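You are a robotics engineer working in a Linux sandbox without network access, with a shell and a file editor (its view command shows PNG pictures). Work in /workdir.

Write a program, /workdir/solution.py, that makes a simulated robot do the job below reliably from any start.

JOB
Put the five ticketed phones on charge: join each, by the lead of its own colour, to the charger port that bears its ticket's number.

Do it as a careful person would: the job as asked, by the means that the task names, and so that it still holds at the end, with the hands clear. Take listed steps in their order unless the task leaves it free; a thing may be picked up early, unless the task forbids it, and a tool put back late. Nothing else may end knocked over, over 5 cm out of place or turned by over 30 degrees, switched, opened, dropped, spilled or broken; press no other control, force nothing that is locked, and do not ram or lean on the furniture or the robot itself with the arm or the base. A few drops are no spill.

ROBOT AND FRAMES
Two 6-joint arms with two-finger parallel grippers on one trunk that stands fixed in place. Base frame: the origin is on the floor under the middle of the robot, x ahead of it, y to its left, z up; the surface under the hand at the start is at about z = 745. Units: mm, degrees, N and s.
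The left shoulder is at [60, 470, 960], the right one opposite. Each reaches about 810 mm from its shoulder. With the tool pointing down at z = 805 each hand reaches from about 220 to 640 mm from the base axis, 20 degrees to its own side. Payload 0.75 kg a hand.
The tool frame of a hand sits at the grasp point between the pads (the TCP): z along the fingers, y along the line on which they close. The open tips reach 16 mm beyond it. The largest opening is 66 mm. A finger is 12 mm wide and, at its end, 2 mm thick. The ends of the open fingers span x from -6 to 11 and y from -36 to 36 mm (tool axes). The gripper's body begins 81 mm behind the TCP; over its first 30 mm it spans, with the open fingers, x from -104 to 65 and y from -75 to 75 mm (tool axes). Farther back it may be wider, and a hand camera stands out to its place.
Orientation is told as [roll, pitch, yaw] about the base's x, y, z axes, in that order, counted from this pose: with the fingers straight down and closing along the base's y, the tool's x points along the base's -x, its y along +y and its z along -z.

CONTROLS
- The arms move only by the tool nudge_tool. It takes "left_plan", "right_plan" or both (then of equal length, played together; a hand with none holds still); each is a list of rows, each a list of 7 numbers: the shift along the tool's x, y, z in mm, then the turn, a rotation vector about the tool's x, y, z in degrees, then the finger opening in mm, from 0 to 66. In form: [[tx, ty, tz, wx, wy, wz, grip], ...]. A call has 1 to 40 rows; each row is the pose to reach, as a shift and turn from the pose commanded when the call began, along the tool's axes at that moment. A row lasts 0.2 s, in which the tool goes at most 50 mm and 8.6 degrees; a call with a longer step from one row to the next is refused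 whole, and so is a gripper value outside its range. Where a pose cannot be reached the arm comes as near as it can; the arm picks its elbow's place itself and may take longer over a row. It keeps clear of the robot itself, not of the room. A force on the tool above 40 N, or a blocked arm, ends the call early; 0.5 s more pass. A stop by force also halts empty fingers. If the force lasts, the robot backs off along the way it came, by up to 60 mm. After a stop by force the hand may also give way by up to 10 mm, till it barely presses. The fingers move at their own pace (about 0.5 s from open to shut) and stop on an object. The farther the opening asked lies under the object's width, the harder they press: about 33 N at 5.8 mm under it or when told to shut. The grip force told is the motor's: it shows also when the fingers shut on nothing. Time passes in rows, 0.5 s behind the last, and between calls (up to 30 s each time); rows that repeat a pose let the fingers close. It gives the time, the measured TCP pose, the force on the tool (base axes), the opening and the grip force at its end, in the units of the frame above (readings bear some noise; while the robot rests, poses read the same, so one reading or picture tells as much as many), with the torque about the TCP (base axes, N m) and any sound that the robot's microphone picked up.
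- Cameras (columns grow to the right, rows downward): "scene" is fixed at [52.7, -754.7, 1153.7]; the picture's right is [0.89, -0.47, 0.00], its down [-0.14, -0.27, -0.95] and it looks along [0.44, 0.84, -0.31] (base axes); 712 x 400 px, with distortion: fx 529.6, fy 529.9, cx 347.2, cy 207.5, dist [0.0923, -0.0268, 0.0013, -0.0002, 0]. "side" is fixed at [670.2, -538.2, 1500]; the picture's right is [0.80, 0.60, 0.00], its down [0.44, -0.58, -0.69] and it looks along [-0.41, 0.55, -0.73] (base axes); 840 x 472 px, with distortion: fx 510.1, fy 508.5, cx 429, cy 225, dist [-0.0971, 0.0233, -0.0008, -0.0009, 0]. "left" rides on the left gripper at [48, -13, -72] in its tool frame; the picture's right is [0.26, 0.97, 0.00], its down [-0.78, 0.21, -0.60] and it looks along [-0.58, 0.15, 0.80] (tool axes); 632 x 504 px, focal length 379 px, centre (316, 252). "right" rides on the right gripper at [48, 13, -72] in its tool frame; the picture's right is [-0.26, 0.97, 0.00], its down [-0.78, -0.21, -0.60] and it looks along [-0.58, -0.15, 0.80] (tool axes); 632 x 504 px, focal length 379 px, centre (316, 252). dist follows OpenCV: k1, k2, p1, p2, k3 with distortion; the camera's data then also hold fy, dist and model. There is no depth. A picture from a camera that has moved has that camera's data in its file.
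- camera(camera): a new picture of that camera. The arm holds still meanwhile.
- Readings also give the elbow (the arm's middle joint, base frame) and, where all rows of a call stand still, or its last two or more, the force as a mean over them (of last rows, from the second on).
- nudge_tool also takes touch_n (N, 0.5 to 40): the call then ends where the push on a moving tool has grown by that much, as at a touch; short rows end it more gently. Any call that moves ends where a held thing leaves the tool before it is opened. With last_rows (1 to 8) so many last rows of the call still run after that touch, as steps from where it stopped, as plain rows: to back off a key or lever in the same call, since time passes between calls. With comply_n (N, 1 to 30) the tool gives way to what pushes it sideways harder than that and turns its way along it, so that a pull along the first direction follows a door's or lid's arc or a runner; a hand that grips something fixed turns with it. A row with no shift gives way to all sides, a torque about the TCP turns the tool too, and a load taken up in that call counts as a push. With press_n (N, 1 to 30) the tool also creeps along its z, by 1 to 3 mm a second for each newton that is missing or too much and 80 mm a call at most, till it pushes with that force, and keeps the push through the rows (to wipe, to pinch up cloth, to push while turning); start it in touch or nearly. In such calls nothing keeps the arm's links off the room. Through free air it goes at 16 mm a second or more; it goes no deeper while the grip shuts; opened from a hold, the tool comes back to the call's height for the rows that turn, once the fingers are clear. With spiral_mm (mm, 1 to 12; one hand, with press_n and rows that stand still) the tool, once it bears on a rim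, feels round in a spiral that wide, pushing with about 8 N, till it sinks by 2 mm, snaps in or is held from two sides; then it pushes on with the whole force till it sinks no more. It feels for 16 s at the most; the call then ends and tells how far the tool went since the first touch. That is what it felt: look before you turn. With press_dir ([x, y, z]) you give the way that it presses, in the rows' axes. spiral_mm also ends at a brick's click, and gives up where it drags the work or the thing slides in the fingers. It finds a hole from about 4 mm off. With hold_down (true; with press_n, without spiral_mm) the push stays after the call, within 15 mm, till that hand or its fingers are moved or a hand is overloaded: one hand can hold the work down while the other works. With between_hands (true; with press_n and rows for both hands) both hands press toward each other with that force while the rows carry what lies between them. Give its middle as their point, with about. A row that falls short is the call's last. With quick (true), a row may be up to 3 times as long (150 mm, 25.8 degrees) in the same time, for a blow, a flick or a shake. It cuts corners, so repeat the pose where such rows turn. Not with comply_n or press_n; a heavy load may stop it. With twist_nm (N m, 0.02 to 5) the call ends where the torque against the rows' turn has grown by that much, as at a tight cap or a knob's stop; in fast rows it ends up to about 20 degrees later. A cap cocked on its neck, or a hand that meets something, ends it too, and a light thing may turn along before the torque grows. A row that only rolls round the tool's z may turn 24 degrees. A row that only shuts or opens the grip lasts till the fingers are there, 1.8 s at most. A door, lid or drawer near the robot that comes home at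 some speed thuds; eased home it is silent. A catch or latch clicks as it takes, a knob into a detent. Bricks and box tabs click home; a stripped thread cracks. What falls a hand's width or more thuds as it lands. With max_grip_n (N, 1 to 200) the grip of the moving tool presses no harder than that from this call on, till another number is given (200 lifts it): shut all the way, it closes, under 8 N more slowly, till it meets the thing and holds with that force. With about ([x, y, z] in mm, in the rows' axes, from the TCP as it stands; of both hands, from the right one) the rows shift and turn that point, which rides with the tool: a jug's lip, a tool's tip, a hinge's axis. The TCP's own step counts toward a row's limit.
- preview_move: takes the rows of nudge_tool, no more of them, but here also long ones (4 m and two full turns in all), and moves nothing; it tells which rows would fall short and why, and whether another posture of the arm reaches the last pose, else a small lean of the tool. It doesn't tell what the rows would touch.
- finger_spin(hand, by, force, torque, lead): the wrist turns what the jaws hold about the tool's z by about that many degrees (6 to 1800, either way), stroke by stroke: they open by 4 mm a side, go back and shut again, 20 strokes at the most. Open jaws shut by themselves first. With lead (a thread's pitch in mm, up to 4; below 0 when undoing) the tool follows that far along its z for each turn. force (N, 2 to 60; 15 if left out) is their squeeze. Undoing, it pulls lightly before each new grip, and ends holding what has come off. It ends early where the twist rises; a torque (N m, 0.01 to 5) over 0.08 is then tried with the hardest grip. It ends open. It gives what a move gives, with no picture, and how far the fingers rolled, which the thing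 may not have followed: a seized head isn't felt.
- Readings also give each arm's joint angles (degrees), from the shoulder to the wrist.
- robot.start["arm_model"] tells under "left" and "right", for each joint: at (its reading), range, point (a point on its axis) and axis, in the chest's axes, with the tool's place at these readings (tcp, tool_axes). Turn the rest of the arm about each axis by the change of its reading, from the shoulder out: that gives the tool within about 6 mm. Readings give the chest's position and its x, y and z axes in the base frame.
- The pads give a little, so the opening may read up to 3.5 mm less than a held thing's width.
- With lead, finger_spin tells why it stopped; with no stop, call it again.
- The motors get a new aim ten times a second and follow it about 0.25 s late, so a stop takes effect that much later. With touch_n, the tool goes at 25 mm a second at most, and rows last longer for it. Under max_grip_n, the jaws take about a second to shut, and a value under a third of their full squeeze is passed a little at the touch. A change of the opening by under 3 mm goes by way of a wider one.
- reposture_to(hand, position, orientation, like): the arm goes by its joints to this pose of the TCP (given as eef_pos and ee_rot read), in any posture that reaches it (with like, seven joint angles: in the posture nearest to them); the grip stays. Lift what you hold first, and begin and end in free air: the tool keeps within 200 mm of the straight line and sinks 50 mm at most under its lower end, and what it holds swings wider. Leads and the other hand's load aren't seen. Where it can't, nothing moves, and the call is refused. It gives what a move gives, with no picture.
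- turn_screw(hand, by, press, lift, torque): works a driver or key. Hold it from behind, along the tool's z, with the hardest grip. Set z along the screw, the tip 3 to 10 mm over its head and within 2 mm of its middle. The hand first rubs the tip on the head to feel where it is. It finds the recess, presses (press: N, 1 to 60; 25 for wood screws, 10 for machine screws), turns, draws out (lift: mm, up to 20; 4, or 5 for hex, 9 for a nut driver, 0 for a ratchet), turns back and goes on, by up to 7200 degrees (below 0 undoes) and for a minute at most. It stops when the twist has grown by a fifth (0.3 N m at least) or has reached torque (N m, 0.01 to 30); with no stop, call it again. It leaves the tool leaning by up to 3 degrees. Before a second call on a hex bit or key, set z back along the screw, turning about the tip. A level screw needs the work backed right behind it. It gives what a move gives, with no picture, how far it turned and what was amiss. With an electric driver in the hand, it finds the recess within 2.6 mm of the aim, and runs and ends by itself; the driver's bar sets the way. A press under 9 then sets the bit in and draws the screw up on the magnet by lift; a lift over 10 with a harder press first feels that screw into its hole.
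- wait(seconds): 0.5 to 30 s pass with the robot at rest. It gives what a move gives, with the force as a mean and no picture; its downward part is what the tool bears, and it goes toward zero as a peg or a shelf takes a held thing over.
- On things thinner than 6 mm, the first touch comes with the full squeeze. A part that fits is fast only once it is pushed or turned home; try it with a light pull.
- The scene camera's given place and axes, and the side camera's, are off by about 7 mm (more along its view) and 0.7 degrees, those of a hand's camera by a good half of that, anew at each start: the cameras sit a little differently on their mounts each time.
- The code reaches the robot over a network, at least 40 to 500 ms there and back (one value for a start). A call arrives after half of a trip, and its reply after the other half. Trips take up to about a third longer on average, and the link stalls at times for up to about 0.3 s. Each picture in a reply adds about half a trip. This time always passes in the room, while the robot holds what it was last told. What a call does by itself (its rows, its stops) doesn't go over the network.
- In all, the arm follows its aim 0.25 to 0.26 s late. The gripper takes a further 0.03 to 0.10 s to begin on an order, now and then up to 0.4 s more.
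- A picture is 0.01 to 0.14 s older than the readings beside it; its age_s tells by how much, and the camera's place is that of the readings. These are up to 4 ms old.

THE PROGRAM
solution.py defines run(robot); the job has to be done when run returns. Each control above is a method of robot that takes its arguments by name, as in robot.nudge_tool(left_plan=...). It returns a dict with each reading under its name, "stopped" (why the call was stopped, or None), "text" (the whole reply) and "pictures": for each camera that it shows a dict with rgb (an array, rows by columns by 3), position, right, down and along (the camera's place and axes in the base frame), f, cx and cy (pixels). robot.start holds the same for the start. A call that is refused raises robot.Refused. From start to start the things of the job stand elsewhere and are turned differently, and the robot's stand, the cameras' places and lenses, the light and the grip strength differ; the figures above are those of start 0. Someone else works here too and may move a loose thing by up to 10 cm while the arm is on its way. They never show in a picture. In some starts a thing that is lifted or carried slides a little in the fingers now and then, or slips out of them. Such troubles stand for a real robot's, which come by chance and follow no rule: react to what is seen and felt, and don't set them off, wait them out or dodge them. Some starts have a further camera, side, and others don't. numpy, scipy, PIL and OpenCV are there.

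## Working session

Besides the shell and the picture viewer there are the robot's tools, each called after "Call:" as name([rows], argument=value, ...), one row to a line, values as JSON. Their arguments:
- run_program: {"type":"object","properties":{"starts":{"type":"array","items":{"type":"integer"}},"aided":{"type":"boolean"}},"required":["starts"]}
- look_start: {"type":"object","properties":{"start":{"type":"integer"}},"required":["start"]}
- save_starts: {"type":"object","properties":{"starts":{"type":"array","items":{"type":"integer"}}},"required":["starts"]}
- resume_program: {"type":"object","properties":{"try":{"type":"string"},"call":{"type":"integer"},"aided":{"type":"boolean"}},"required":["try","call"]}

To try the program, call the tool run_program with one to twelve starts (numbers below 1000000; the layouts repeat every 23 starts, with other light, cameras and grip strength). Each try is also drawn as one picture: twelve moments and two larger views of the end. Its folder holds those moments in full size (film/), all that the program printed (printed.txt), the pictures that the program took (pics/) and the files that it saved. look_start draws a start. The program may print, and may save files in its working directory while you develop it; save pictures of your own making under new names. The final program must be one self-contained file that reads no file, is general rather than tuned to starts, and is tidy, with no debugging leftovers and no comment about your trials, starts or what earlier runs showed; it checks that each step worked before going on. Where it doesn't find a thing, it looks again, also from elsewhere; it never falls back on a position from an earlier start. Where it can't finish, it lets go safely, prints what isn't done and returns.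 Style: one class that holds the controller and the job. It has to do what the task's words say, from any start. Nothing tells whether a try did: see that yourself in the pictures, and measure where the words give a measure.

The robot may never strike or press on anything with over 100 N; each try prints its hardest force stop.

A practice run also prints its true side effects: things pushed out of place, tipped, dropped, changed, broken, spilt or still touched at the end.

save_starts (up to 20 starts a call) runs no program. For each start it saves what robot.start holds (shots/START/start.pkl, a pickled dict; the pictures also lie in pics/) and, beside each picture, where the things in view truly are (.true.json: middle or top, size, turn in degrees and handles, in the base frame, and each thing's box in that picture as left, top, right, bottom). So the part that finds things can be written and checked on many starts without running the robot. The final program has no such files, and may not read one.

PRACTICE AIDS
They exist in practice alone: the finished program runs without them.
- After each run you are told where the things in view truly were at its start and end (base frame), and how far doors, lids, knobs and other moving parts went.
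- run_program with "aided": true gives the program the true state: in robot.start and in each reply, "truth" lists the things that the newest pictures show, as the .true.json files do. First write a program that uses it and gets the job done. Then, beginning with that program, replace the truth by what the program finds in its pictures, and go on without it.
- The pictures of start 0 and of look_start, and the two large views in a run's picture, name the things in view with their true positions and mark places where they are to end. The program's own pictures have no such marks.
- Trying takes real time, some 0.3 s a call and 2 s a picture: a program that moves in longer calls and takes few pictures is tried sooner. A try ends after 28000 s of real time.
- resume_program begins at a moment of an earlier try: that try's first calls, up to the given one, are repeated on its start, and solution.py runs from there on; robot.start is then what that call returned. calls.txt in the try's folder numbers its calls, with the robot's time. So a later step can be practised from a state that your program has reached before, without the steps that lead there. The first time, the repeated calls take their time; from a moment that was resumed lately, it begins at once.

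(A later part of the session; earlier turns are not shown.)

Call:
run_program(starts=[23,24,26,27,33,38,39,41,43,44,45,53], aided=true)

```text
start 23: the program ran to its end; ended at 1146 s after 594 calls; force stops 0; side effects: none; picture: runs/023_start23/film.png
truly, at the start (base frame, mm): red lead middle [299.0, -27.0, 747.0]; large red plug middle [420.0, 20.0, 749.0], turned -80.0 degrees; small red plug middle [428.0, -31.0, 749.0], turned -80.0 degrees; yellow lead middle [336.0, -199.0, 749.0]; large yellow plug middle [461.0, -238.0, 749.0], turned -116.0 degrees; small yellow plug middle [433.0, -282.0, 749.0], turned -114.0 degrees; blue lead middle [279.0, 167.0, 748.0]; large blue plug middle [371.0, 259.0, 749.0], turned -57.0 degrees; small blue plug middle [396.0, 218.0, 749.0], turned -56.0 degrees; green lead middle [341.0, 134.0, 748.0]; large green plug middle [469.0, 158.0, 749.0], turned -86.0 degrees; small green plug middle [466.0, 106.0, 749.0], turned -94.0 degrees; purple lead middle [292.0, -162.0, 748.0]; large purple plug middle [406.0, -96.0, 749.0], turned -71.0 degrees; small purple plug middle [415.0, -140.0, 749.0], turned -71.0 degrees; yellow phone middle [600.0, 135.0, 785.0], turned -90.0 degrees
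truly, at the end (base frame, mm): red lead middle [438.0, 95.0, 767.0]; large red plug middle [516.0, -26.0, 785.0], turned -91.0 degrees; small red plug middle [515.0, 224.0, 785.0], turned 93.0 degrees; yellow lead middle [398.0, 91.0, 772.0]; large yellow plug middle [516.0, 67.0, 785.0], turned 90.0 degrees; small yellow plug middle [516.0, 134.0, 785.0], turned 93.0 degrees; blue lead middle [451.0, -54.0, 774.0]; large blue plug middle [516.0, -57.0, 786.0], turned 89.0 degrees; small blue plug middle [515.0, -125.0, 785.0], turned 89.0 degrees; green lead middle [432.0, -75.0, 759.0]; large green plug middle [516.0, 36.0, 785.0], turned -90.0 degrees; small green plug middle [515.0, -214.0, 784.0], turned 86.0 degrees; purple lead middle [418.0, -145.0, 759.0]; large purple plug middle [516.0, 4.0, 785.0], turned -87.0 degrees; small purple plug middle [514.0, -304.0, 784.0], turned -97.0 degrees; stained battery middle [390.0, -530.0, 761.0], turned -90.0 degrees

start 24: the program ran to its end; ended at 1447 s after 791 calls; force stops 0; side effects: none; picture: runs/023_start24/film.png
truly, at the start (base frame, mm): red lead middle [340.0, 1.0, 748.0]; large red plug middle [438.0, 86.0, 749.0], turned -64.0 degrees; small red plug middle [462.0, 40.0, 749.0], turned -61.0 degrees; yellow lead middle [309.0, -254.0, 747.0]; large yellow plug middle [422.0, -191.0, 749.0], turned -73.0 degrees; small yellow plug middle [437.0, -241.0, 749.0], turned -73.0 degrees; blue lead middle [301.0, 286.0, 747.0]; large blue plug middle [409.0, 358.0, 749.0], turned -67.0 degrees; small blue plug middle [429.0, 310.0, 749.0], turned -67.0 degrees; green lead middle [334.0, 186.0, 747.0]; large green plug middle [464.0, 200.0, 749.0], turned -96.0 degrees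; small green plug middle [456.0, 148.0, 749.0], turned -97.0 degrees; purple lead middle [339.0, 24.0, 749.0]; large purple plug middle [461.0, -15.0, 750.0], turned -122.0 degrees; small purple plug middle [436.0, -64.0, 749.0], turned -118.0 degrees; blue phone middle [600.0, -25.0, 785.0], turned -90.0 degrees
truly, at the end (base frame, mm): red lead middle [446.0, 170.0, 769.0]; large red plug middle [515.0, 75.0, 785.0], turned -92.0 degrees; small red plug middle [516.0, 323.0, 785.0], turned -87.0 degrees; yellow lead middle [405.0, 181.0, 769.0]; large yellow plug middle [516.0, 167.0, 785.0], turned 89.0 degrees; small yellow plug middle [516.0, 234.0, 785.0], turned 91.0 degrees; blue lead middle [391.0, 4.0, 771.0]; large blue plug middle [516.0, 42.0, 784.0], turned -89.0 degrees; small blue plug middle [516.0, -25.0, 785.0], turned 90.0 degrees; green lead middle [413.0, 11.0, 760.0]; large green plug middle [516.0, 136.0, 785.0], turned -89.0 degrees; small green plug middle [515.0, -115.0, 785.0], turned 88.0 degrees; purple lead middle [430.0, -31.0, 762.0]; large purple plug middle [515.0, 105.0, 784.0], turned -89.0 degrees; small purple plug middle [516.0, -205.0, 785.0], turned -91.0 degrees; stained battery middle [390.0, -430.0, 761.0], turned -90.0 degrees
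Setback with the small plug for bay 2: something else came up with it
Setback with the large plug for bay 2: it did not go into its hole
Setback with the large plug for bay 3: the left hand was stopped: stopped in row 9 (left hand): the held thing left the tool; the commanded pose is now the measured one

start 26: the program ran to its end; ended at 1011 s after 563 calls; force stops 0; side effects: none; picture: runs/023_start26/film.png
truly, at the start (base frame, mm): red lead middle [337.0, 97.0, 747.0]; large red plug middle [461.0, 129.0, 749.0], turned -87.0 degrees; small red plug middle [464.0, 77.0, 749.0], turned -87.0 degrees; yellow lead middle [289.0, -178.0, 747.0]; large yellow plug middle [410.0, -132.0, 749.0], turned -81.0 degrees; small yellow plug middle [419.0, -183.0, 749.0], turned -81.0 degrees; blue lead middle [341.0, 259.0, 748.0]; large blue plug middle [439.0, 340.0, 749.0], turned -70.0 degrees; small blue plug middle [468.0, 293.0, 749.0], turned -61.0 degrees; green lead middle [297.0, 283.0, 748.0]; large green plug middle [417.0, 237.0, 750.0], turned -125.0 degrees; small green plug middle [389.0, 193.0, 749.0], turned -120.0 degrees; purple lead middle [312.0, -71.0, 747.0]; large purple plug middle [437.0, -39.0, 749.0], turned -88.0 degrees; small purple plug middle [439.0, -91.0, 749.0], turned -88.0 degrees; blue phone middle [600.0, -25.0, 785.0], turned -90.0 degrees
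truly, at the end (base frame, mm): red lead middle [440.0, 184.0, 764.0]; large red plug middle [514.0, 73.0, 784.0], turned -86.0 degrees; small red plug middle [516.0, 324.0, 784.0], turned -87.0 degrees; yellow lead middle [407.0, 168.0, 769.0]; large yellow plug middle [516.0, 167.0, 785.0], turned 90.0 degrees; small yellow plug middle [516.0, 235.0, 785.0], turned 91.0 degrees; blue lead middle [392.0, 6.0, 770.0]; large blue plug middle [516.0, 42.0, 785.0], turned -89.0 degrees; small blue plug middle [516.0, -24.0, 784.0], turned 90.0 degrees; green lead middle [426.0, 36.0, 759.0]; large green plug middle [515.0, 137.0, 784.0], turned -95.0 degrees; small green plug middle [514.0, -115.0, 785.0], turned 88.0 degrees; purple lead middle [425.0, -47.0, 760.0]; large purple plug middle [515.0, 105.0, 784.0], turned 91.0 degrees; small purple plug middle [516.0, -204.0, 784.0], turned -92.0 degrees; stained battery middle [390.0, -430.0, 761.0], turned -90.0 degrees

start 27: the program ran to its end; ended at 1271 s after 711 calls; force stops 0; side effects: none; picture: runs/023_start27/film.png
truly, at the start (base frame, mm): red lead middle [290.0, -80.0, 749.0]; large red plug middle [390.0, 10.0, 749.0], turned -64.0 degrees; small red plug middle [409.0, -47.0, 749.0], turned -54.0 degrees; yellow lead middle [324.0, -335.0, 747.0]; large yellow plug middle [444.0, -285.0, 749.0], turned -79.0 degrees; small yellow plug middle [453.0, -336.0, 749.0], turned -79.0 degrees; blue lead middle [295.0, 267.0, 748.0]; large blue plug middle [422.0, 253.0, 749.0], turned -104.0 degrees; small blue plug middle [409.0, 203.0, 749.0], turned -111.0 degrees; green lead middle [355.0, 180.0, 748.0]; large green plug middle [475.0, 159.0, 749.0], turned -115.0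 degrees; small green plug middle [468.0, 107.0, 749.0], turned -107.0 degrees; purple lead middle [271.0, -103.0, 748.0]; large purple plug middle [400.0, -118.0, 750.0], turned -105.0 degrees; small purple plug middle [383.0, -165.0, 749.0], turned -106.0 degrees; yellow phone middle [600.0, 135.0, 785.0], turned -90.0 degrees
truly, at the end (base frame, mm): red lead middle [446.0, 73.0, 770.0]; large red plug middle [515.0, -25.0, 785.0], turned -95.0 degrees; small red plug middle [515.0, 222.0, 785.0], turned 100.0 degrees; yellow lead middle [405.0, 85.0, 769.0]; large yellow plug middle [516.0, 67.0, 785.0], turned 88.0 degrees; small yellow plug middle [515.0, 134.0, 785.0], turned 93.0 degrees; blue lead middle [392.0, -105.0, 777.0]; large blue plug middle [515.0, -56.0, 785.0], turned 88.0 degrees; small blue plug middle [514.0, -126.0, 785.0], turned -90.0 degrees; green lead middle [467.0, -57.0, 771.0]; large green plug middle [516.0, 36.0, 785.0], turned -91.0 degrees; small green plug middle [516.0, -213.0, 785.0], turned 84.0 degrees; purple lead middle [442.0, -119.0, 769.0]; large purple plug middle [516.0, 5.0, 785.0], turned 91.0 degrees; small purple plug middle [516.0, -304.0, 785.0], turned -93.0 degrees; stained battery middle [390.0, -530.0, 761.0], turned -90.0 degrees

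start 33: the program ran to its end; ended at 1909 s after 981 calls; force stops 0; side effects: none; picture: runs/023_start33/film.png
truly, at the start (base frame, mm): red lead middle [299.0, 95.0, 747.0]; large red plug middle [385.0, 192.0, 749.0], turned -53.0 degrees; small red plug middle [416.0, 150.0, 749.0], turned -53.0 degrees; yellow lead middle [348.0, -207.0, 747.0]; large yellow plug middle [465.0, -151.0, 749.0], turned -76.0 degrees; small yellow plug middle [477.0, -202.0, 749.0], turned -76.0 degrees; blue lead middle [335.0, 452.0, 747.0]; large blue plug middle [462.0, 424.0, 749.0], turned -114.0 degrees; small blue plug middle [440.0, 376.0, 749.0], turned -114.0 degrees; green lead middle [341.0, 333.0, 747.0]; large green plug middle [467.0, 304.0, 749.0], turned -115.0 degrees; small green plug middle [445.0, 257.0, 749.0], turned -115.0 degrees; purple lead middle [314.0, -69.0, 747.0]; large purple plug middle [424.0, -2.0, 749.0], turned -70.0 degrees; small purple plug middle [442.0, -51.0, 749.0], turned -70.0 degrees; blue phone middle [600.0, 25.0, 785.0], turned -90.0 degrees
truly, at the end (base frame, mm): red lead middle [434.0, 236.0, 764.0]; large red plug middle [516.0, 124.0, 785.0], turned -91.0 degrees; small red plug middle [516.0, 373.0, 784.0], turned -83.0 degrees; yellow lead middle [419.0, 207.0, 767.0]; large yellow plug middle [516.0, 217.0, 785.0], turned 90.0 degrees; small yellow plug middle [516.0, 284.0, 785.0], turned 93.0 degrees; blue lead middle [392.0, 48.0, 763.0]; large blue plug middle [516.0, 92.0, 785.0], turned -88.0 degrees; small blue plug middle [516.0, 24.0, 784.0], turned -90.0 degrees; green lead middle [428.0, 94.0, 767.0]; large green plug middle [516.0, 186.0, 785.0], turned -91.0 degrees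; small green plug middle [516.0, -64.0, 785.0], turned 88.0 degrees; purple lead middle [418.0, -1.0, 765.0]; large purple plug middle [516.0, 154.0, 784.0], turned -87.0 degrees; small purple plug middle [516.0, -154.0, 785.0], turned -91.0 degrees; stained battery middle [390.0, -380.0, 761.0], turned -90.0 degrees
Setback with the small plug for bay 2: it is not held as it should be
Setback with the small plug for bay 2: it was not found
Setback with the small plug for bay 2: it was not found
Setback with the small plug for bay 2: it was not found
Setback with the small plug for bay 2: it was not found
Setback with the small plug for bay 2: it was not found
Setback with the small plug for bay 2: it was not found
Setback with the small plug for bay 2: it was not found
Setback with the large plug for bay 5: the fingers came down on something
Setback with the large plug for bay 5: the fingers came down on something
Setback with the small plug for bay 4: the right hand was stopped: stopped in row 9 (right hand): the held thing left the tool; the commanded pose is now the measured one

start 38: the program ran to its end; ended at 1211 s after 596 calls; force stops 0; side effects: none; picture: runs/023_start38/film.png
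truly, at the start (base frame, mm): red lead middle [311.0, 44.0, 747.0]; large red plug middle [410.0, 127.0, 749.0], turned -61.0 degrees; small red plug middle [433.0, 81.0, 749.0], turned -65.0 degrees; yellow lead middle [336.0, -78.0, 749.0]; large yellow plug middle [462.0, -110.0, 749.0], turned -121.0 degrees; small yellow plug middle [437.0, -157.0, 749.0], turned -111.0 degrees; blue lead middle [312.0, 369.0, 747.0]; large blue plug middle [439.0, 397.0, 749.0], turned -89.0 degrees; small blue plug middle [439.0, 345.0, 749.0], turned -89.0 degrees; green lead middle [296.0, 257.0, 747.0]; large green plug middle [425.0, 265.0, 749.0], turned -98.0 degrees; small green plug middle [417.0, 214.0, 749.0], turned -98.0 degrees; purple lead middle [314.0, -65.0, 748.0]; large purple plug middle [422.0, 2.0, 749.0], turned -71.0 degrees; small purple plug middle [443.0, -44.0, 749.0], turned -75.0 degrees; blue phone middle [600.0, 25.0, 785.0], turned -90.0 degrees
truly, at the end (base frame, mm): red lead middle [450.0, 232.0, 768.0]; large red plug middle [516.0, 124.0, 784.0], turned -92.0 degrees; small red plug middle [515.0, 374.0, 785.0], turned -86.0 degrees; yellow lead middle [467.0, 171.0, 779.0]; large yellow plug middle [515.0, 217.0, 785.0], turned 90.0 degrees; small yellow plug middle [516.0, 283.0, 785.0], turned -86.0 degrees; blue lead middle [392.0, 48.0, 763.0]; large blue plug middle [516.0, 92.0, 785.0], turned -89.0 degrees; small blue plug middle [516.0, 25.0, 785.0], turned -90.0 degrees; green lead middle [455.0, 63.0, 768.0]; large green plug middle [515.0, 186.0, 784.0], turned -92.0 degrees; small green plug middle [515.0, -65.0, 785.0], turned 86.0 degrees; purple lead middle [478.0, 35.0, 782.0]; large purple plug middle [515.0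, 154.0, 786.0], turned 92.0 degrees; small purple plug middle [516.0, -154.0, 785.0], turned -92.0 degrees; stained battery middle [390.0, -380.0, 761.0], turned -90.0 degrees
Setback with the small plug for bay 1: the left hand was stopped: stopped in row 4 (right hand): the held thing left the tool; the commanded pose is now the measured one

start 39: the program ran to its end; ended at 1372 s after 728 calls; force stops 0; side effects: none; picture: runs/023_start39/film.png
truly, at the start (base frame, mm): red lead middle [307.0, 35.0, 747.0]; large red plug middle [436.0, 34.0, 749.0], turned -102.0 degrees; small red plug middle [425.0, -17.0, 749.0], turned -102.0 degrees; yellow lead middle [324.0, -169.0, 748.0]; large yellow plug middle [444.0, -212.0, 749.0], turned -118.0 degrees; small yellow plug middle [420.0, -258.0, 749.0], turned -121.0 degrees; blue lead middle [348.0, 356.0, 747.0]; large blue plug middle [477.0, 366.0, 749.0], turned -98.0 degrees; small blue plug middle [470.0, 314.0, 749.0], turned -98.0 degrees; green lead middle [349.0, 156.0, 747.0]; large green plug middle [457.0, 227.0, 749.0], turned -68.0 degrees; small green plug middle [476.0, 179.0, 749.0], turned -68.0 degrees; purple lead middle [295.0, -83.0, 748.0]; large purple plug middle [431.0, -75.0, 749.0], turned -97.0 degrees; small purple plug middle [408.0, -127.0, 749.0], turned -93.0 degrees; green phone middle [600.0, -165.0, 785.0], turned -90.0 degrees
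truly, at the end (base frame, mm): red lead middle [435.0, 136.0, 764.0]; large red plug middle [515.0, 25.0, 784.0], turned -92.0 degrees; small red plug middle [516.0, 273.0, 784.0], turned -83.0 degrees; yellow lead middle [470.0, 76.0, 777.0]; large yellow plug middle [516.0, 116.0, 785.0], turned 94.0 degrees; small yellow plug middle [516.0, 184.0, 785.0], turned 92.0 degrees; blue lead middle [405.0, -69.0, 763.0]; large blue plug middle [515.0, -7.0, 785.0], turned 89.0 degrees; small blue plug middle [516.0, -74.0, 785.0], turned 88.0 degrees; green lead middle [425.0, -6.0, 766.0]; large green plug middle [516.0, 86.0, 785.0], turned -90.0 degrees; small green plug middle [516.0, -164.0, 785.0], turned -93.0 degrees; purple lead middle [484.0, -65.0, 776.0]; large purple plug middle [516.0, 55.0, 785.0], turned -88.0 degrees; small purple plug middle [516.0, -253.0, 785.0], turned -94.0 degrees; stained battery middle [390.0, -480.0, 761.0], turned -90.0 degrees
Setback with the small plug for bay 2: the fingers came down on something
Setback with the small plug for bay 2: the fingers came down on something
Setback with the small plug for bay 2: the fingers came down on something

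start 41: the program ran to its end; ended at 1509 s after 755 calls; force stops 0; side effects: none; picture: runs/023_start41/film.png
truly, at the start (base frame, mm): red lead middle [326.0, 166.0, 747.0]; large red plug middle [452.0, 137.0, 749.0], turned -116.0 degrees; small red plug middle [429.0, 90.0, 749.0], turned -116.0 degrees; yellow lead middle [344.0, -211.0, 747.0]; large yellow plug middle [470.0, -181.0, 749.0], turned -88.0 degrees; small yellow plug middle [472.0, -233.0, 749.0], turned -88.0 degrees; blue lead middle [338.0, 353.0, 747.0]; large blue plug middle [462.0, 388.0, 749.0], turned -83.0 degrees; small blue plug middle [467.0, 336.0, 749.0], turned -83.0 degrees; green lead middle [339.0, 252.0, 747.0]; large green plug middle [469.0, 251.0, 749.0], turned -102.0 degrees; small green plug middle [457.0, 201.0, 749.0], turned -104.0 degrees; purple lead middle [352.0, -64.0, 747.0]; large purple plug middle [456.0, 13.0, 749.0], turned -65.0 degrees; small purple plug middle [478.0, -34.0, 749.0], turned -65.0 degrees; blue phone middle [600.0, -25.0, 785.0], turned -90.0 degrees
truly, at the end (base frame, mm): red lead middle [436.0, 193.0, 767.0]; large red plug middle [516.0, 74.0, 785.0], turned -92.0 degrees; small red plug middle [516.0, 324.0, 785.0], turned -89.0 degrees; yellow lead middle [402.0, 172.0, 765.0]; large yellow plug middle [515.0, 167.0, 785.0], turned -90.0 degrees; small yellow plug middle [516.0, 234.0, 785.0], turned -90.0 degrees; blue lead middle [391.0, 9.0, 763.0]; large blue plug middle [516.0, 43.0, 785.0], turned -90.0 degrees; small blue plug middle [515.0, -26.0, 784.0], turned -91.0 degrees; green lead middle [421.0, 14.0, 759.0]; large green plug middle [516.0, 135.0, 785.0], turned -88.0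 degrees; small green plug middle [516.0, -115.0, 785.0], turned 88.0 degrees; purple lead middle [422.0, -44.0, 759.0]; large purple plug middle [515.0, 105.0, 785.0], turned -90.0 degrees; small purple plug middle [516.0, -205.0, 784.0], turned -90.0 degrees; stained battery middle [390.0, -430.0, 761.0], turned -90.0 degrees
Setback with the large plug for bay 4: it was not found
Setback with the large plug for bay 4: it was not found
Setback with the large plug for bay 4: the left hand was stopped: stopped in row 5 (left hand): the arm was blocked (forearm on something outside); the commanded pose is now the measured one

start 43: the program ran to its end; ended at 948 s after 567 calls; force stops 0; side effects: none; picture: runs/023_start43/film.png
truly, at the start (base frame, mm): red lead middle [325.0, 11.0, 747.0]; large red plug middle [452.0, 5.0, 750.0], turned -105.0 degrees; small red plug middle [443.0, -47.0, 749.0], turned -102.0 degrees; yellow lead middle [283.0, -288.0, 747.0]; large yellow plug middle [411.0, -265.0, 749.0], turned -91.0 degrees; small yellow plug middle [409.0, -317.0, 749.0], turned -91.0 degrees; blue lead middle [271.0, 152.0, 747.0]; large blue plug middle [363.0, 243.0, 749.0], turned -57.0 degrees; small blue plug middle [392.0, 199.0, 749.0], turned -57.0 degrees; green lead middle [350.0, 20.0, 749.0]; large green plug middle [459.0, 92.0, 749.0], turned -68.0 degrees; small green plug middle [475.0, 43.0, 749.0], turned -71.0 degrees; purple lead middle [357.0, -111.0, 747.0]; large purple plug middle [486.0, -119.0, 749.0], turned -105.0 degrees; small purple plug middle [473.0, -169.0, 749.0], turned -105.0 degrees; green phone middle [600.0, -215.0, 785.0], turned -90.0 degrees
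truly, at the end (base frame, mm): red lead middle [448.0, 73.0, 764.0]; large red plug middle [516.0, -27.0, 784.0], turned -87.0 degrees; small red plug middle [515.0, 224.0, 784.0], turned 92.0 degrees; yellow lead middle [402.0, 93.0, 768.0]; large yellow plug middle [516.0, 67.0, 784.0], turned 90.0 degrees; small yellow plug middle [516.0, 135.0, 785.0], turned 91.0 degrees; blue lead middle [403.0, -113.0, 764.0]; large blue plug middle [515.0, -57.0, 785.0], turned 89.0 degrees; small blue plug middle [515.0, -124.0, 785.0], turned 89.0 degrees; green lead middle [429.0, -54.0, 766.0]; large green plug middle [516.0, 36.0, 785.0], turned -89.0 degrees; small green plug middle [515.0, -212.0, 784.0], turned -100.0 degrees; purple lead middle [421.0, -144.0, 763.0]; large purple plug middle [516.0, 4.0, 785.0], turned 91.0 degrees; small purple plug middle [516.0, -305.0, 785.0], turned -91.0 degrees; stained battery middle [390.0, -530.0, 761.0], turned -90.0 degrees

start 44: the program ran to its end; ended at 1038 s after 570 calls; force stops 0; side effects: none; picture: runs/023_start44/film.png
truly, at the start (base frame, mm): red lead middle [291.0, 108.0, 747.0]; large red plug middle [416.0, 79.0, 749.0], turned -115.0 degrees; small red plug middle [395.0, 32.0, 749.0], turned -115.0 degrees; yellow lead middle [346.0, -285.0, 747.0]; large yellow plug middle [474.0, -267.0, 749.0], turned -93.0 degrees; small yellow plug middle [471.0, -319.0, 749.0], turned -93.0 degrees; blue lead middle [309.0, 331.0, 747.0]; large blue plug middle [431.0, 289.0, 749.0], turned -121.0 degrees; small blue plug middle [405.0, 245.0, 749.0], turned -121.0 degrees; green lead middle [359.0, 198.0, 747.0]; large green plug middle [484.0, 230.0, 749.0], turned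 -87.0 degrees; small green plug middle [487.0, 178.0, 749.0], turned -87.0 degrees; purple lead middle [313.0, -55.0, 747.0]; large purple plug middle [435.0, -100.0, 749.0], turned -122.0 degrees; small purple plug middle [407.0, -144.0, 749.0], turned -122.0 degrees; green phone middle [600.0, -165.0, 785.0], turned -90.0 degrees
truly, at the end (base frame, mm): red lead middle [441.0, 150.0, 769.0]; large red plug middle [516.0, 24.0, 784.0], turned -91.0 degrees; small red plug middle [516.0, 274.0, 785.0], turned -89.0 degrees; yellow lead middle [403.0, 143.0, 767.0]; large yellow plug middle [516.0, 117.0, 785.0], turned 89.0 degrees; small yellow plug middle [516.0, 184.0, 785.0], turned 91.0 degrees; blue lead middle [395.0, -35.0, 765.0]; large blue plug middle [516.0, -8.0, 785.0], turned -88.0 degrees; small blue plug middle [516.0, -75.0, 785.0], turned 90.0 degrees; green lead middle [413.0, -42.0, 758.0]; large green plug middle [516.0, 86.0, 785.0], turned -89.0 degrees; small green plug middle [515.0, -165.0, 785.0], turned 89.0 degrees; purple lead middle [426.0, -94.0, 762.0]; large purple plug middle [515.0, 55.0, 785.0], turned 92.0 degrees; small purple plug middle [516.0, -254.0, 784.0], turned -93.0 degrees; stained battery middle [390.0, -480.0, 761.0], turned -90.0 degrees

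start 45: the program ran to its end; ended at 1166 s after 711 calls; force stops 0; side effects: none; picture: runs/023_start45/film.png
truly, at the start (base frame, mm): red lead middle [307.0, 34.0, 747.0]; large red plug middle [436.0, 33.0, 749.0], turned -102.0 degrees; small red plug middle [425.0, -17.0, 749.0], turned -102.0 degrees; yellow lead middle [279.0, -270.0, 747.0]; large yellow plug middle [396.0, -214.0, 749.0], turned -76.0 degrees; small yellow plug middle [408.0, -265.0, 749.0], turned -76.0 degrees; blue lead middle [363.0, 386.0, 747.0]; large blue plug middle [491.0, 365.0, 749.0], turned -111.0 degrees; small blue plug middle [473.0, 317.0, 749.0], turned -111.0 degrees; green lead middle [327.0, 209.0, 747.0]; large green plug middle [456.0, 210.0, 749.0], turned -101.0 degrees; small green plug middle [446.0, 159.0, 749.0], turned -101.0 degrees; purple lead middle [335.0, -160.0, 747.0]; large purple plug middle [446.0, -93.0, 749.0], turned -71.0 degrees; small purple plug middle [463.0, -142.0, 749.0], turned -71.0 degrees; green phone middle [600.0, -165.0, 785.0], turned -90.0 degrees
truly, at the end (base frame, mm): red lead middle [426.0, 148.0, 763.0]; large red plug middle [515.0, 24.0, 785.0], turned -90.0 degrees; small red plug middle [517.0, 274.0, 785.0], turned -90.0 degrees; yellow lead middle [397.0, 150.0, 774.0]; large yellow plug middle [516.0, 117.0, 785.0], turned 89.0 degrees; small yellow plug middle [514.0, 184.0, 785.0], turned 92.0 degrees; blue lead middle [407.0, -66.0, 762.0]; large blue plug middle [516.0, -7.0, 785.0], turned 89.0 degrees; small blue plug middle [516.0, -75.0, 785.0], turned 89.0 degrees; green lead middle [409.0, -29.0, 761.0]; large green plug middle [516.0, 86.0, 785.0], turned -89.0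 degrees; small green plug middle [516.0, -164.0, 785.0], turned -92.0 degrees; purple lead middle [424.0, -97.0, 760.0]; large purple plug middle [516.0, 55.0, 785.0], turned 91.0 degrees; small purple plug middle [514.0, -255.0, 785.0], turned -91.0 degrees; stained battery middle [390.0, -480.0, 761.0], turned -90.0 degrees
Setback with the small plug for bay 2: something else came up with it

start 53: the program ran to its end; ended at 1057 s after 619 calls; force stops 0; side effects: none; picture: runs/023_start53/film.png
truly, at the start (base frame, mm): red lead middle [295.0, 2.0, 747.0]; large red plug middle [413.0, 55.0, 749.0], turned -77.0 degrees; small red plug middle [424.0, 5.0, 749.0], turned -77.0 degrees; yellow lead middle [332.0, -226.0, 747.0]; large yellow plug middle [460.0, -210.0, 749.0], turned -94.0 degrees; small yellow plug middle [456.0, -262.0, 749.0], turned -94.0 degrees; blue lead middle [358.0, 253.0, 747.0]; large blue plug middle [458.0, 342.0, 749.0], turned -59.0 degrees; small blue plug middle [475.0, 293.0, 749.0], turned -62.0 degrees; green lead middle [354.0, 210.0, 749.0]; large green plug middle [483.0, 233.0, 749.0], turned -93.0 degrees; small green plug middle [478.0, 181.0, 749.0], turned -94.0 degrees; purple lead middle [358.0, -67.0, 747.0]; large purple plug middle [480.0, -24.0, 749.0], turned -82.0 degrees; small purple plug middle [487.0, -75.0, 749.0], turned -82.0 degrees; green phone middle [600.0, -165.0, 785.0], turned -90.0 degrees
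truly, at the end (base frame, mm): red lead middle [425.0, 143.0, 773.0]; large red plug middle [516.0, 24.0, 785.0], turned -92.0 degrees; small red plug middle [515.0, 273.0, 784.0], turned -87.0 degrees; yellow lead middle [406.0, 136.0, 767.0]; large yellow plug middle [516.0, 117.0, 785.0], turned 89.0 degrees; small yellow plug middle [515.0, 185.0, 785.0], turned 91.0 degrees; blue lead middle [395.0, -60.0, 779.0]; large blue plug middle [516.0, -8.0, 785.0], turned 93.0 degrees; small blue plug middle [515.0, -75.0, 785.0], turned -91.0 degrees; green lead middle [421.0, -40.0, 762.0]; large green plug middle [516.0, 85.0, 785.0], turned -87.0 degrees; small green plug middle [514.0, -165.0, 784.0], turned 88.0 degrees; purple lead middle [422.0, -94.0, 758.0]; large purple plug middle [515.0, 54.0, 785.0], turned 94.0 degrees; small purple plug middle [516.0, -254.0, 784.0], turned -93.0 degrees; stained battery middle [390.0, -480.0, 761.0], turned -90.0 degrees
Setback with the small plug for bay 2: the fingers came down on something
```

```bash
cd /workdir; n=$(grep -n "ADVANCE large yellow" runs/023_start41/notes.txt | head -1 | cut -d: -f1); sed -n "$n,\$p" runs/023_start41/notes.txt | grep -v "tip\|trim" | cut -c1-215 | head -190 | grep -v "look [lr]" | head -150
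```

```text
CK 429 t776 ADVANCE large yellow
  #430 l t782 [-199.2  263.6  219.8] [ 0.2 -0.7  0.1] want [-3333 -5628  5458] miss [ 27 -52   8 -44 -18  56] F [ 1.5  0.  -0.4] w 23.8 j5 68 
  #431 r t785 [ -77.9 -285.4  123.8] [-0.3  0.1  0.6] want [ 1490  4526 -4271] miss [ 27  -7  38 -19  -7 -30] F [-1.9 -2.   0. ] w 66.0 j5 70 
   fit large yellow [ -46.6 -285.     8.2] [-0.  -5.9  3.2] q 0.86 m 1.01 looks 1 cpu 0.5
  #433 r t788 [-121.  -322.9  125.7] [-0.   0.1  0.1] want [ -46 -973 1635] miss [-27 -16  12   5  19 -41] F [ 1.9  0.4 -0.3] w 66.0 j5 63 
   fit large yellow [ -45.6 -285.2    5. ] [-0.6  0.6  2.8] q 0.82 m 0.97 looks 2 cpu 2.9
 found large yellow [ -45.6 -285.2    5. ] [-0.6  0.6  2.8] TRUE [ -46.6 -285.7    4. ] yaw 2.0 tilt 90 z[0. 9.]
   covers [(30, 16, 28), (35, 16, 34), (40, 28, 40)]
 leg right laid down cost 13.3 grip 7.8 [-46.    0.8  12.4] [ 0.   0.  -3.2] 15 behind 50 draw 65 CABLE cpu 0.6
  #435 r t795 [-129.8 -285.6  123.3] [ 0.1 -0.1  0.6] want [ 422  263 -420] miss [ 42  15  11  -4 -40 -14] F [-1.4 -1.7  0.6] w 66.0 j5 64 
   covers [(30, 16, 28), (35, 19, 34), (40, 28, 40)]
 leg right laid down cost 13.3 grip 7.8 [-46.    1.1  12.4] [ 0.   0.  -6.4] 15 behind 50 draw 65 CABLE cpu 1.0
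  #437 r t799 [ -71.9 -243.9  127.3] [ 0.1 -0.3 -0.1] want [  -33  1308 -2334] miss [-22 -46  36 -11 -24  -6] F [-2.6 -1.1  0.2] w 66.0 j5 74 
   covers [(30, 19, 28), (35, 19, 34)]
 leg right laid down cost 13.6 grip 8.1 [-51.    0.8  12.4] [ 0.   0.  -3.2] 15 behind 55 draw 70 CABLE cpu 0.9
  #439 r t803 [ -93.7 -286.6   71.6] [-0.   0.1 -0.5] want [-213 -359 1797] miss [-22  62 -83   7  35 -18] F [0.6 0.5 0.1] w 29.1 j5 60 
   approach [ -45.6 -285.2    5. ] [-0.6  0.6  2.8] TRUE [ -46.6 -285.7    4. ] yaw 2.0 tilt 90 z[0. 9.] goal [ -96.6 -286.8   16.9] [ 0.   0.  -0.4]
 grip 1 -> 0.1 26.1 F [-0.2  0.9  0.1]
  #442 r t808 [ -98.1 -285.8   28. ] [-0.2  0.4  0.1] want [ 29 436 167] miss [ 15  14 -30  17  61 -48] F [ 0.8 -0.7  1.2] w 0.1 j5 55 
  #443 r t810 [ -95.5 -287.5   26.5] [-0.1  0.3 -0.4] want [-21  58 -40] miss [-16 -33  26   3 -26  11] F [-2.2 -1.6  0.8] w 0.1 j5 54 
   settled 1.6 above
 grip 15 -> 15.1 0.1 F [-1.8 -0.5  0.7]
  #445 r t812 [ -97.2 -286.1   17.4] [-0.6  0.8  0.1] want [ 22 139 -45] miss [  8  -6  -1   9  13 -10] F [-1.9 -2.7  1.3] w 15.1 j5 54 
   settled 0.6 above
 grip 0 -> 1.9 33.1 F [-0.5 -0.1  0.8]
  #448 r t818 [-169.2 -285.5   61.8] [-0.6  1.   0.6] want [  584 -1314  1436] miss [ 13  -1  19   7   9 -37] F [ 2.2  0.7 -0.7] w 1.9 j5 53 
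 spot [-155. -230.    0.] [ 0.   0.  18.5] cpu 0.1
  #449 r t822 [-204.9 -245.6   32.3] [ 0.8 -0.3 15.4] want [717 363  80] miss [  1  -7   7  31  13 -32] F [0.9 0.5 0.9] w 1.9 j5 47 
  #450 r t824 [-205.8 -246.    17.7] [ 0.8 -0.  15.5] want [ -1 195  -1] miss [  0   0  11  55  25 -52] F [-0.9 -0.6  4.1] w 1.9 j5 45 
 grip 13.9 -> 13.7 0.1 F [-0.3  0.1  7.6]
  #452 r t828 [-205.8 -243.3   83.9] [ 1.  -0.8 15.7] want [  -3 -826 -115] miss [  0  -9 -12  11 -14  25] F [ 0.   0.1 -1.5] w 13.7 j5 54 
CK 452 t828 PHONES
  #453 r t831 [-100.6 -311.5  228.5] [-0.  -0.2  0. ] want [-1545  -513 -2240] miss [-24  11  12 -13 -39 -24] F [-2.3 -2.2 -0.5] w 65.3 j5 82 
   phone purple [  -0.5 -310.    40. ] [0. 0. 0.] [-1.  0.  0.]
  #455 r t834 [-102.4 -216.7  230.7] [-0.1 -0.3  0.7] want [  851  1257 -2065] miss [  36   53 -104  -28   40  -32] F [-1.6 -1.6 -1. ] w 65.3 j5 91 
   phone green [   0. -220.   40.] [0. 0. 0.] [0. 0. 0.]
  #457 r t837 [-105.  -177.8  230.2] [-0.3 -0.   0.4] want [  314   896 -1564] miss [   5 -104  184  -18  -61  -35] F [-2.  -2.2 -0.8] w 65.3 j5 97 
   phone blue [  -1. -130.   40.] [0. 0. 0.] [-1.  0.  0.]
  #459 r t844 [-212.7 -469.2  216.2] [ 0.2 -0.4 -0.3] want [-2556 -5239  7745] miss [  8  16  19  10 -77  34] F [2.1 1.2 0.8] w 65.3 j5 71 
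  #460 l t847 [-100.6  221.3  230.7] [ 0.2 -0.3 -0.1] want [   83  1944 -2449] miss [-16   5 -21 -28 -10 -20] F [-1.5  0.7 -1.2] w 65.6 j5 74 
   phone red [  0. 220.  40.] [0. 0. 0.] [0. 0. 0.]
TRIED large yellow False t847
CK 461 t847 ADVANCE large yellow
  #462 l t851 [-200.   265.2  217.7] [ 0.3 -0.   0.2] want [  -65 -1859  2418] miss [ -8 -14  14 -30  10  20] F [ 2.1 -0.9  0.9] w 65.6 j5 69 
  #463 r t854 [-179.7 -231.2  127.2] [ 0.2 -0.4  0.4] want [ 2808  3646 -2961] miss [ -13   36 -108  -19   27  -49] F [-0.8 -1.3  0.1] w 65.3 j5 64 
   fit large yellow [ -83.1 -324.6   21. ] [ 90.  -31.5 147. ] q 0.58 m 0.58 looks 0 cpu 1.0
  #465 r t858 [ -92.4 -332.9  125.8] [-0.2  0.1 -0.5] want [-1687    69   -74] miss [-24 -25  26 -11  13  34] F [-2.2 -1.3  0.1] w 65.3 j5 65 
   fit large yellow [-180.1 -236.1    4.4] [ 0.  0. 15.] q 0.45 m 0.45 looks 1 cpu 1.0
  #467 r t863 [-220.6 -233.2  230.7] [ 0.2 -0.5  0.5] want [ 2099 -1146  -339] miss [ 35 -40  44 -28 -46  -6] F [ 0.6 -0.1 -1. ] w 65.3 j5 79 
   fit large yellow [-179.8 -236.1    5.8] [-0.  -3.5 17. ] q 0.39 m 0.39 looks 1 cpu 1.1
  #469 r t867 [-289.1 -300.   230.4] [ 0.1 -0.3  0.3] want [  312 -1706  2219] miss [-40  20 -31 -19 -12 -63] F [1.9 1.3 0.2] w 65.3 j5 74 
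   fit large yellow None cpu 1.8
  #471 r t872 [-132.9 -300.5  230.5] [-0.2 -0.1 -0.5] want [-1749  1971 -2587] miss [ 10  -8   3 -29  10  60] F [-1.5 -1.4  0.4] w 65.3 j5 81 
   fit large yellow None cpu 1.4
  #473 r t878 [-214.5 -471.7  216.6] [-0.3  0.1 -0.2] want [-1732 -2790  3719] miss [  0   3  22 -26 -10  29] F [ 1.1  1.1 -0.6] w 65.3 j5 71 
  #474 l t882 [-292.7 -141.1  229.8] [-0.2 -0.  -0.2] want [ 5070  5003 -7313] miss [  2  12 -19   5 -10 -18] F [-0.2  2.6 -1.3] w 65.6 j5 91 
   fit large yellow None cpu 1.7
  #476 l t891 [-199.4  265.8  218.3] [ 0.1  0.2 -0. ] want [-5047 -4961  7269] miss [-40  -2 -12  -6  39 -41] F [ 0.5 -1.3 -0.4] w 65.6 j5 69 
  #477 r t894 [-133.4 -137.8  231.6] [ 0.1 -0.4  0.5] want [ 3039  5618 -8456] miss [ 29  12 -52 -23   4 -22] F [-3.1 -2.8 -1.7] w 65.3 j5 100 
   fit large yellow None cpu 1.8
  #479 r t901 [-289.3 -463.6  231. ] [-0.3 -0.3 -0.3] want [-2003 -6980  9365] miss [-90   4 -23 -44   5 -49] F [0.3 0.8 0.5] w 65.3 j5 76 
   fit large yellow None cpu 1.7
  #481 r t906 [-133.7 -458.4  230.1] [-0.6 -0.1  0.2] want [-1292  2762 -2722] miss [ 62  -4   3 -58  10  60] F [-1.3 -0.4 -0.1] w 65.3 j5 76 
   fit large yellow None cpu 1.5
  #483 r t911 [-215.  -471.9  217.8] [-0.5  0.2  0.4] want [  267 -1374  1781] miss [  9  -5   6 -41  33 -16] F [ 2.4 -0.2  0. ] w 65.3 j5 72 
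  #484 l t914 [-298.1   16.8  228.1] [ 0.1  0.1 -1. ] want [ 4333  1844 -2374] miss [ 90  27   2   7 -17  -9] F [-1.1  2.2 -1.3] w 65.6 j5 74 
   fit large yellow None cpu 1.7
  #486 l t919 [-128.5   24.2  231.6] [-0.1  0.1  0.7] want [-1859  1729 -2569] miss [-76  -8 -18   9  25  -5] F [-2.7  1.7  0.6] w 65.6 j5 82 
   fit large yellow None cpu 1.5
  #488 l t924 [-294.4  179.4  230.4] [ 0.1  0.  -0.7] want [  218 -4227  5308] miss [ 38 -13   3   0  18 -34] F [ 1.6 -1.4  0.1] w 65.6 j5 72 
   fit large yellow None cpu 1.8
  #490 l t930 [-132.6  181.5  230.7] [0.1 0.1 0.3] want [-1890  2354 -2540] miss [-17  -9  -2  -7  22  15] F [-2.5  0.7 -1. ] w 65.6 j5 74 
   fit large yellow None cpu 1.7
  #492 l t935 [-291.5  341.1  230.5] [0.1 0.1 0.3] want [-2094 -4032  3766] miss [-31  30 -28 -13  12  -3] F [ 1.4 -0.6  0.9] w 65.6 j5 76 
   fit large yellow None cpu 1.8
  #494 l t941 [-135.9  339.8  228.2] [ 0.2  0.5 -0.4] want [ -374  3153 -2684] miss [ 17 -15  53 -15  13 -19] F [-1.7 -0.5 -1. ] w 65.6 j5 72 
   fit large yellow None cpu 2.0
SETBACK large yellow RuntimeError('it was not found')
   recover left
  #496 l t946 [-199.1  264.   219. ] [ 0.5  0.1 -0.5] want [1687 -792 1060] miss [ 18  13 -36 -42  52 -21] F [ 1.2 -0.8  0.5] w 65.6 j5 69 
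   recover right
CK 496 t946 PHONES
  #497 r t949 [-101.  -312.8  229.6] [-0.2  0.3  0.5] want [ 1354  3189 -4297] miss [-41  19 -21   1  36 -89] F [-1.6 -1.9 -0.1] w 65.3 j5 83 
   phone purple [  -0.5 -310.    40. ] [0. 0. 0.] [-1.  0.  0.]
  #499 r t952 [-107.  -216.7  231.6] [-0.1 -0.1  0.5] want [  873  1237 -2016] miss [ 68 -21   5 -19  17  17] F [-2.5 -2.5 -0.6] w 65.3 j5 90 
   phone green [   0. -220.   40.] [0. 0. 0.] [0. 0. 0.]
  #501 r t955 [-100.1 -176.2  230.4] [-0.3  0.1 -0.4] want [  279   967 -1664] miss [ -23   70 -134  -14   94   11] F [-1.1 -2.3 -0.7] w 65.3 j5 98 
   phone blue [  -1. -130.   40.] [0. 0. 0.] [-1.  0.  0.]
  #503 r t962 [-217.7 -472.8  218.7] [-0.2  0.2 -0.7] want [-2528 -5407  8053] miss [ -6 -69  51 -13  44  65] F [ 2.   1.6 -0.2] w 65.3 j5 72 
  #504 l t965 [-102.7  219.2  227.9] [ 0.5  0.1 -0.6] want [   54  1852 -2386] miss [ 33  33  -2 -43  -2 -14] F [-1.7  1.  -0.1] w 65.6 j5 74 
   phone red [  0. 220.  40.] [0. 0. 0.] [0. 0. 0.]
TRIED large yellow False t965
CK 505 t965 ADVANCE large yellow
  #506 l t969 [-200.2  266.5  219. ] [ 0.3 -0.4  0.3] want [ -111 -1881  2398] miss [-21 -57  33 -46   2  21] F [ 2.1 -0.4  0.3] w 65.6 j5 68 
  #507 r t972 [-186.7 -233.9  124.1] [0.  0.1 0.2] want [ 2811  3734 -2996] miss [ 22 -21  55   9 -32  -2] F [-0.9 -1.2  0.5] w 65.3 j5 64 
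   fit large yellow [-207.3 -236.3    5.8] [   0.    -3.5 -167. ] q 0.45 m 0.45 looks 1 cpu 1.1
  #509 r t976 [-215.  -233.2  231.8] [ 0.4 -0.3 -0.1] want [  341 -1059  -527] miss [-41  13 -53   4 -12 -32] F [ 0.2  0.1 -1.2] w 65.3 j5 80 
   fit large yellow [-176.3 -234.6    5.8] [-0.  -3.5 15. ] q 0.33 m 0.33 looks 1 cpu 2.4
  #511 r t982 [-293.4 -316.   230.5] [-0.1  0.1  0.3] want [  245 -1959  2544] miss [-18 -39  33   4  21 -49] F [ 1.5  1.6 -0.1] w 65.3 j5 74 
   fit large yellow [-176.3 -234.6    5.8] [-0.  -3.5 15. ] q 0.33 m 0.33 looks 1 cpu 2.3
  #513 r t990 [-214.1 -468.4  217.8] [-0.2  0.3 -0. ] want [-3358  -583   852] miss [ 48  39 -37 -10  37  54] F [1.8 0.4 0.1] w 65.3 j5 72 
  #514 l t994 [-293.5 -152.7  231.7] [ 0.2 -0.2 -0.5] want [ 5138  5457 -8071] miss [ 13  -9 -17 -22  43 -37] F [-1.   4.9 -0.4] w 65.6 j5 95 
   fit large yellow [-176.3 -234.6    5.8] [-0.  -3.5 15. ] q 0.33 m 0.33 looks 1 cpu 2.6
  #516 l t1004 [-196.7  266.3  218.4] [ 0.1 -0.   0.5] want [-5107 -5343  7986] miss [-67  28 -40 -12  17 -17] F [ 1.  -1.7 -0.1] w 65.6 j5 69 
  #517 r t1006 [-132.4 -314.5  228.7] [-0.3  0.2  0.1] want [ 1546  2633 -3490] miss [ -7  21  -5 -16  20 -14] F [-2.  -2.1  0.2] w 65.3 j5 80 
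   fit large yellow [-176.3 -234.6    5.8] [-0.  -3.5 15. ] q 0.33 m 0.33 looks 1 cpu 1.2
  #519 r t1011 [-134.6 -151.8  232.1] [ 0.1 -0.2  0.4] want [ 1365  2559 -4217] miss [ 29 -18  -8  -5   5  -8] F [-2.1 -4.1 -1.3] w 65.3 j5 96 
   fit large yellow None cpu 0.6
  #521 r t1016 [-293.9 -473.6  231. ] [-0.2 -0.1 -0.7] want [-2233 -6723  8754] miss [ 38 -26  -1 -24  33 113] F [1.6 1.2 0.5] w 65.3 j5 77 
   fit large yellow None cpu 0.7
  #523 r t1020 [-213.7 -472.5  216.9] [-0.4  0.3 -0.6] want [ -770  1566 -1058] miss [-20  28  -8 -31  27  52] F [-1.2 -0.1 -1.3] w 65.3 j5 72 
  #524 l t1023 [-295.8    8.   230.1] [ 0.2  0.1 -1.1] want [ 4460  2026 -2636] miss [ 34 -32  42  -2  17 -73] F [-0.8  2.3  0. ] w 65.6 j5 75 
   fit large yellow None cpu 0.7
  #526 l t1030 [-201.6  265.8  216.9] [0.1 0.3 0.2] want [-4416 -2005  2609] miss [-28 -23  43   0  17  -9] F [ 2.2 -1.8  0.2] w 65.6 j5 69 
  #527 r t1032 [-133.  -473.7  229.9] [-0.3 -0.   0.1] want [ -502  1276 -1669] miss [ 14  -3   6 -32   1  16] F [-2.8  0.9 -1.1] w 65.3 j5 75 
   fit large yellow None cpu 1.3
  #529 r t1037 [-214.3 -472.8  219.2] [-0.2 -0.2  0.8] want [  522 -1307  1698] miss [-27 -38  12 -23  14 -97] F [ 1.4 -0.3  1. ] w 65.3 j5 72 
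  #530 l t1040 [-134.8    4.6  229.4] [ 0.4 -0.1 -0.4] want [ 2669  3821 -5326] miss [ 48  17 -15 -31  18  14] F [-1.7  2.2 -0.7] w 65.6 j5 83 
   fit large yellow None cpu 1.3
  #532 l t1045 [-290.5  166.8  232. ] [-0.1 -0.2  0.1] want [  187 -4257  5457] miss [-29  -3 -38 -15  20 -18] F [ 1.1 -2.2  1. ] w 65.6 j5 71 
   fit large yellow None cpu 1.1
  #534 l t1049 [-134.3  170.   229.9] [0.2 0.  0.6] want [-1842  2268 -2482] miss [-26 -51  68 -11  -5  39] F [-2.1  1.6 -0.9] w 65.6 j5 74 
   fit large yellow None cpu 1.6
  #536 l t1055 [-290.9  326.3  228.7] [0.4 0.1 0.1] want [-1810 -4049  3814] miss [ 34  60  -9 -34 -36  51] F [ 1.  -0.6  0.5] w 65.6 j5 76 
   fit large yellow None cpu 1.2
  #538 l t1060 [-131.6  326.4  232.2] [ 0.4 -0.2  0.3] want [ -662  3097 -2695] miss [ 24  -5 -39 -41  26  66] F [-1.5 -0.2 -1.3] w 65.6 j5 72 
   fit large yellow None cpu 1.4
SETBACK large yellow RuntimeError('it was not found')
   recover left
  #540 l t1065 [-200.4  265.7  217.7] [ 0.6  0.  -0.3] want [1441 -827 1178] miss [  4 -15  19 -56  19  -9] F [ 2.1  0.8 -0.1] w 65.6 j5 69 
   recover right
CK 540 t1065 PHONES
  #541 r t1067 [-102.9 -309.5  228.4] [-0.3  0.3  0.3] want [ 1387  3206 -4289] miss [ 10  41 -31  -8  37 -17] F [-2.7 -1.7  0. ] w 65.3 j5 83 
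   phone purple [  -1. -310.   40.] [0. 0. 0.] [-1.  0.  0.]
  #543 r t1070 [-102.7 -219.8  229.4] [ 0.  -0.2  0.2] want [  815  1218 -2008] miss [  6  -8  25 -11 -31 -15] F [-2.4 -2.6 -0.2] w 65.3 j5 90 
   phone green [   0. -220.   40.] [0. 0. 0.] [0. 0. 0.]
  #545 r t1073 [-100.9 -174.4  230.5] [ 0.3 -0.3 -0.2] want [  340   949 -1677] miss [ -9   1 -12   0 -36   7] F [-3.3 -2.9 -0.4] w 65.3 j5 97 
   phone blue [  -1. -130.   40.] [0. 0. 0.] [-1.  0.  0.]
  #547 r t1080 [-214.8 -471.6  218.8] [-0.2  0.1 -0.3] want [-2546 -5330  7914] miss [ -7 -16   0 -11  34  31] F [1.4 1.1 0. ] w 65.3 j5 72 
  #548 l t1082 [-101.6  222.   230.3] [ 0.1 -0.  -0.2] want [   65  1886 -2448] miss [-29   6 -14  -9  12 -45] F [-2.2  1.6  0.4] w 65.6 j5 74 
   phone red [  0. 220.  40.] [0. 0. 0.] [0. 0. 0.]
TRIED large yellow False t1082
CK 549 t1082 ADVANCE large yellow
```

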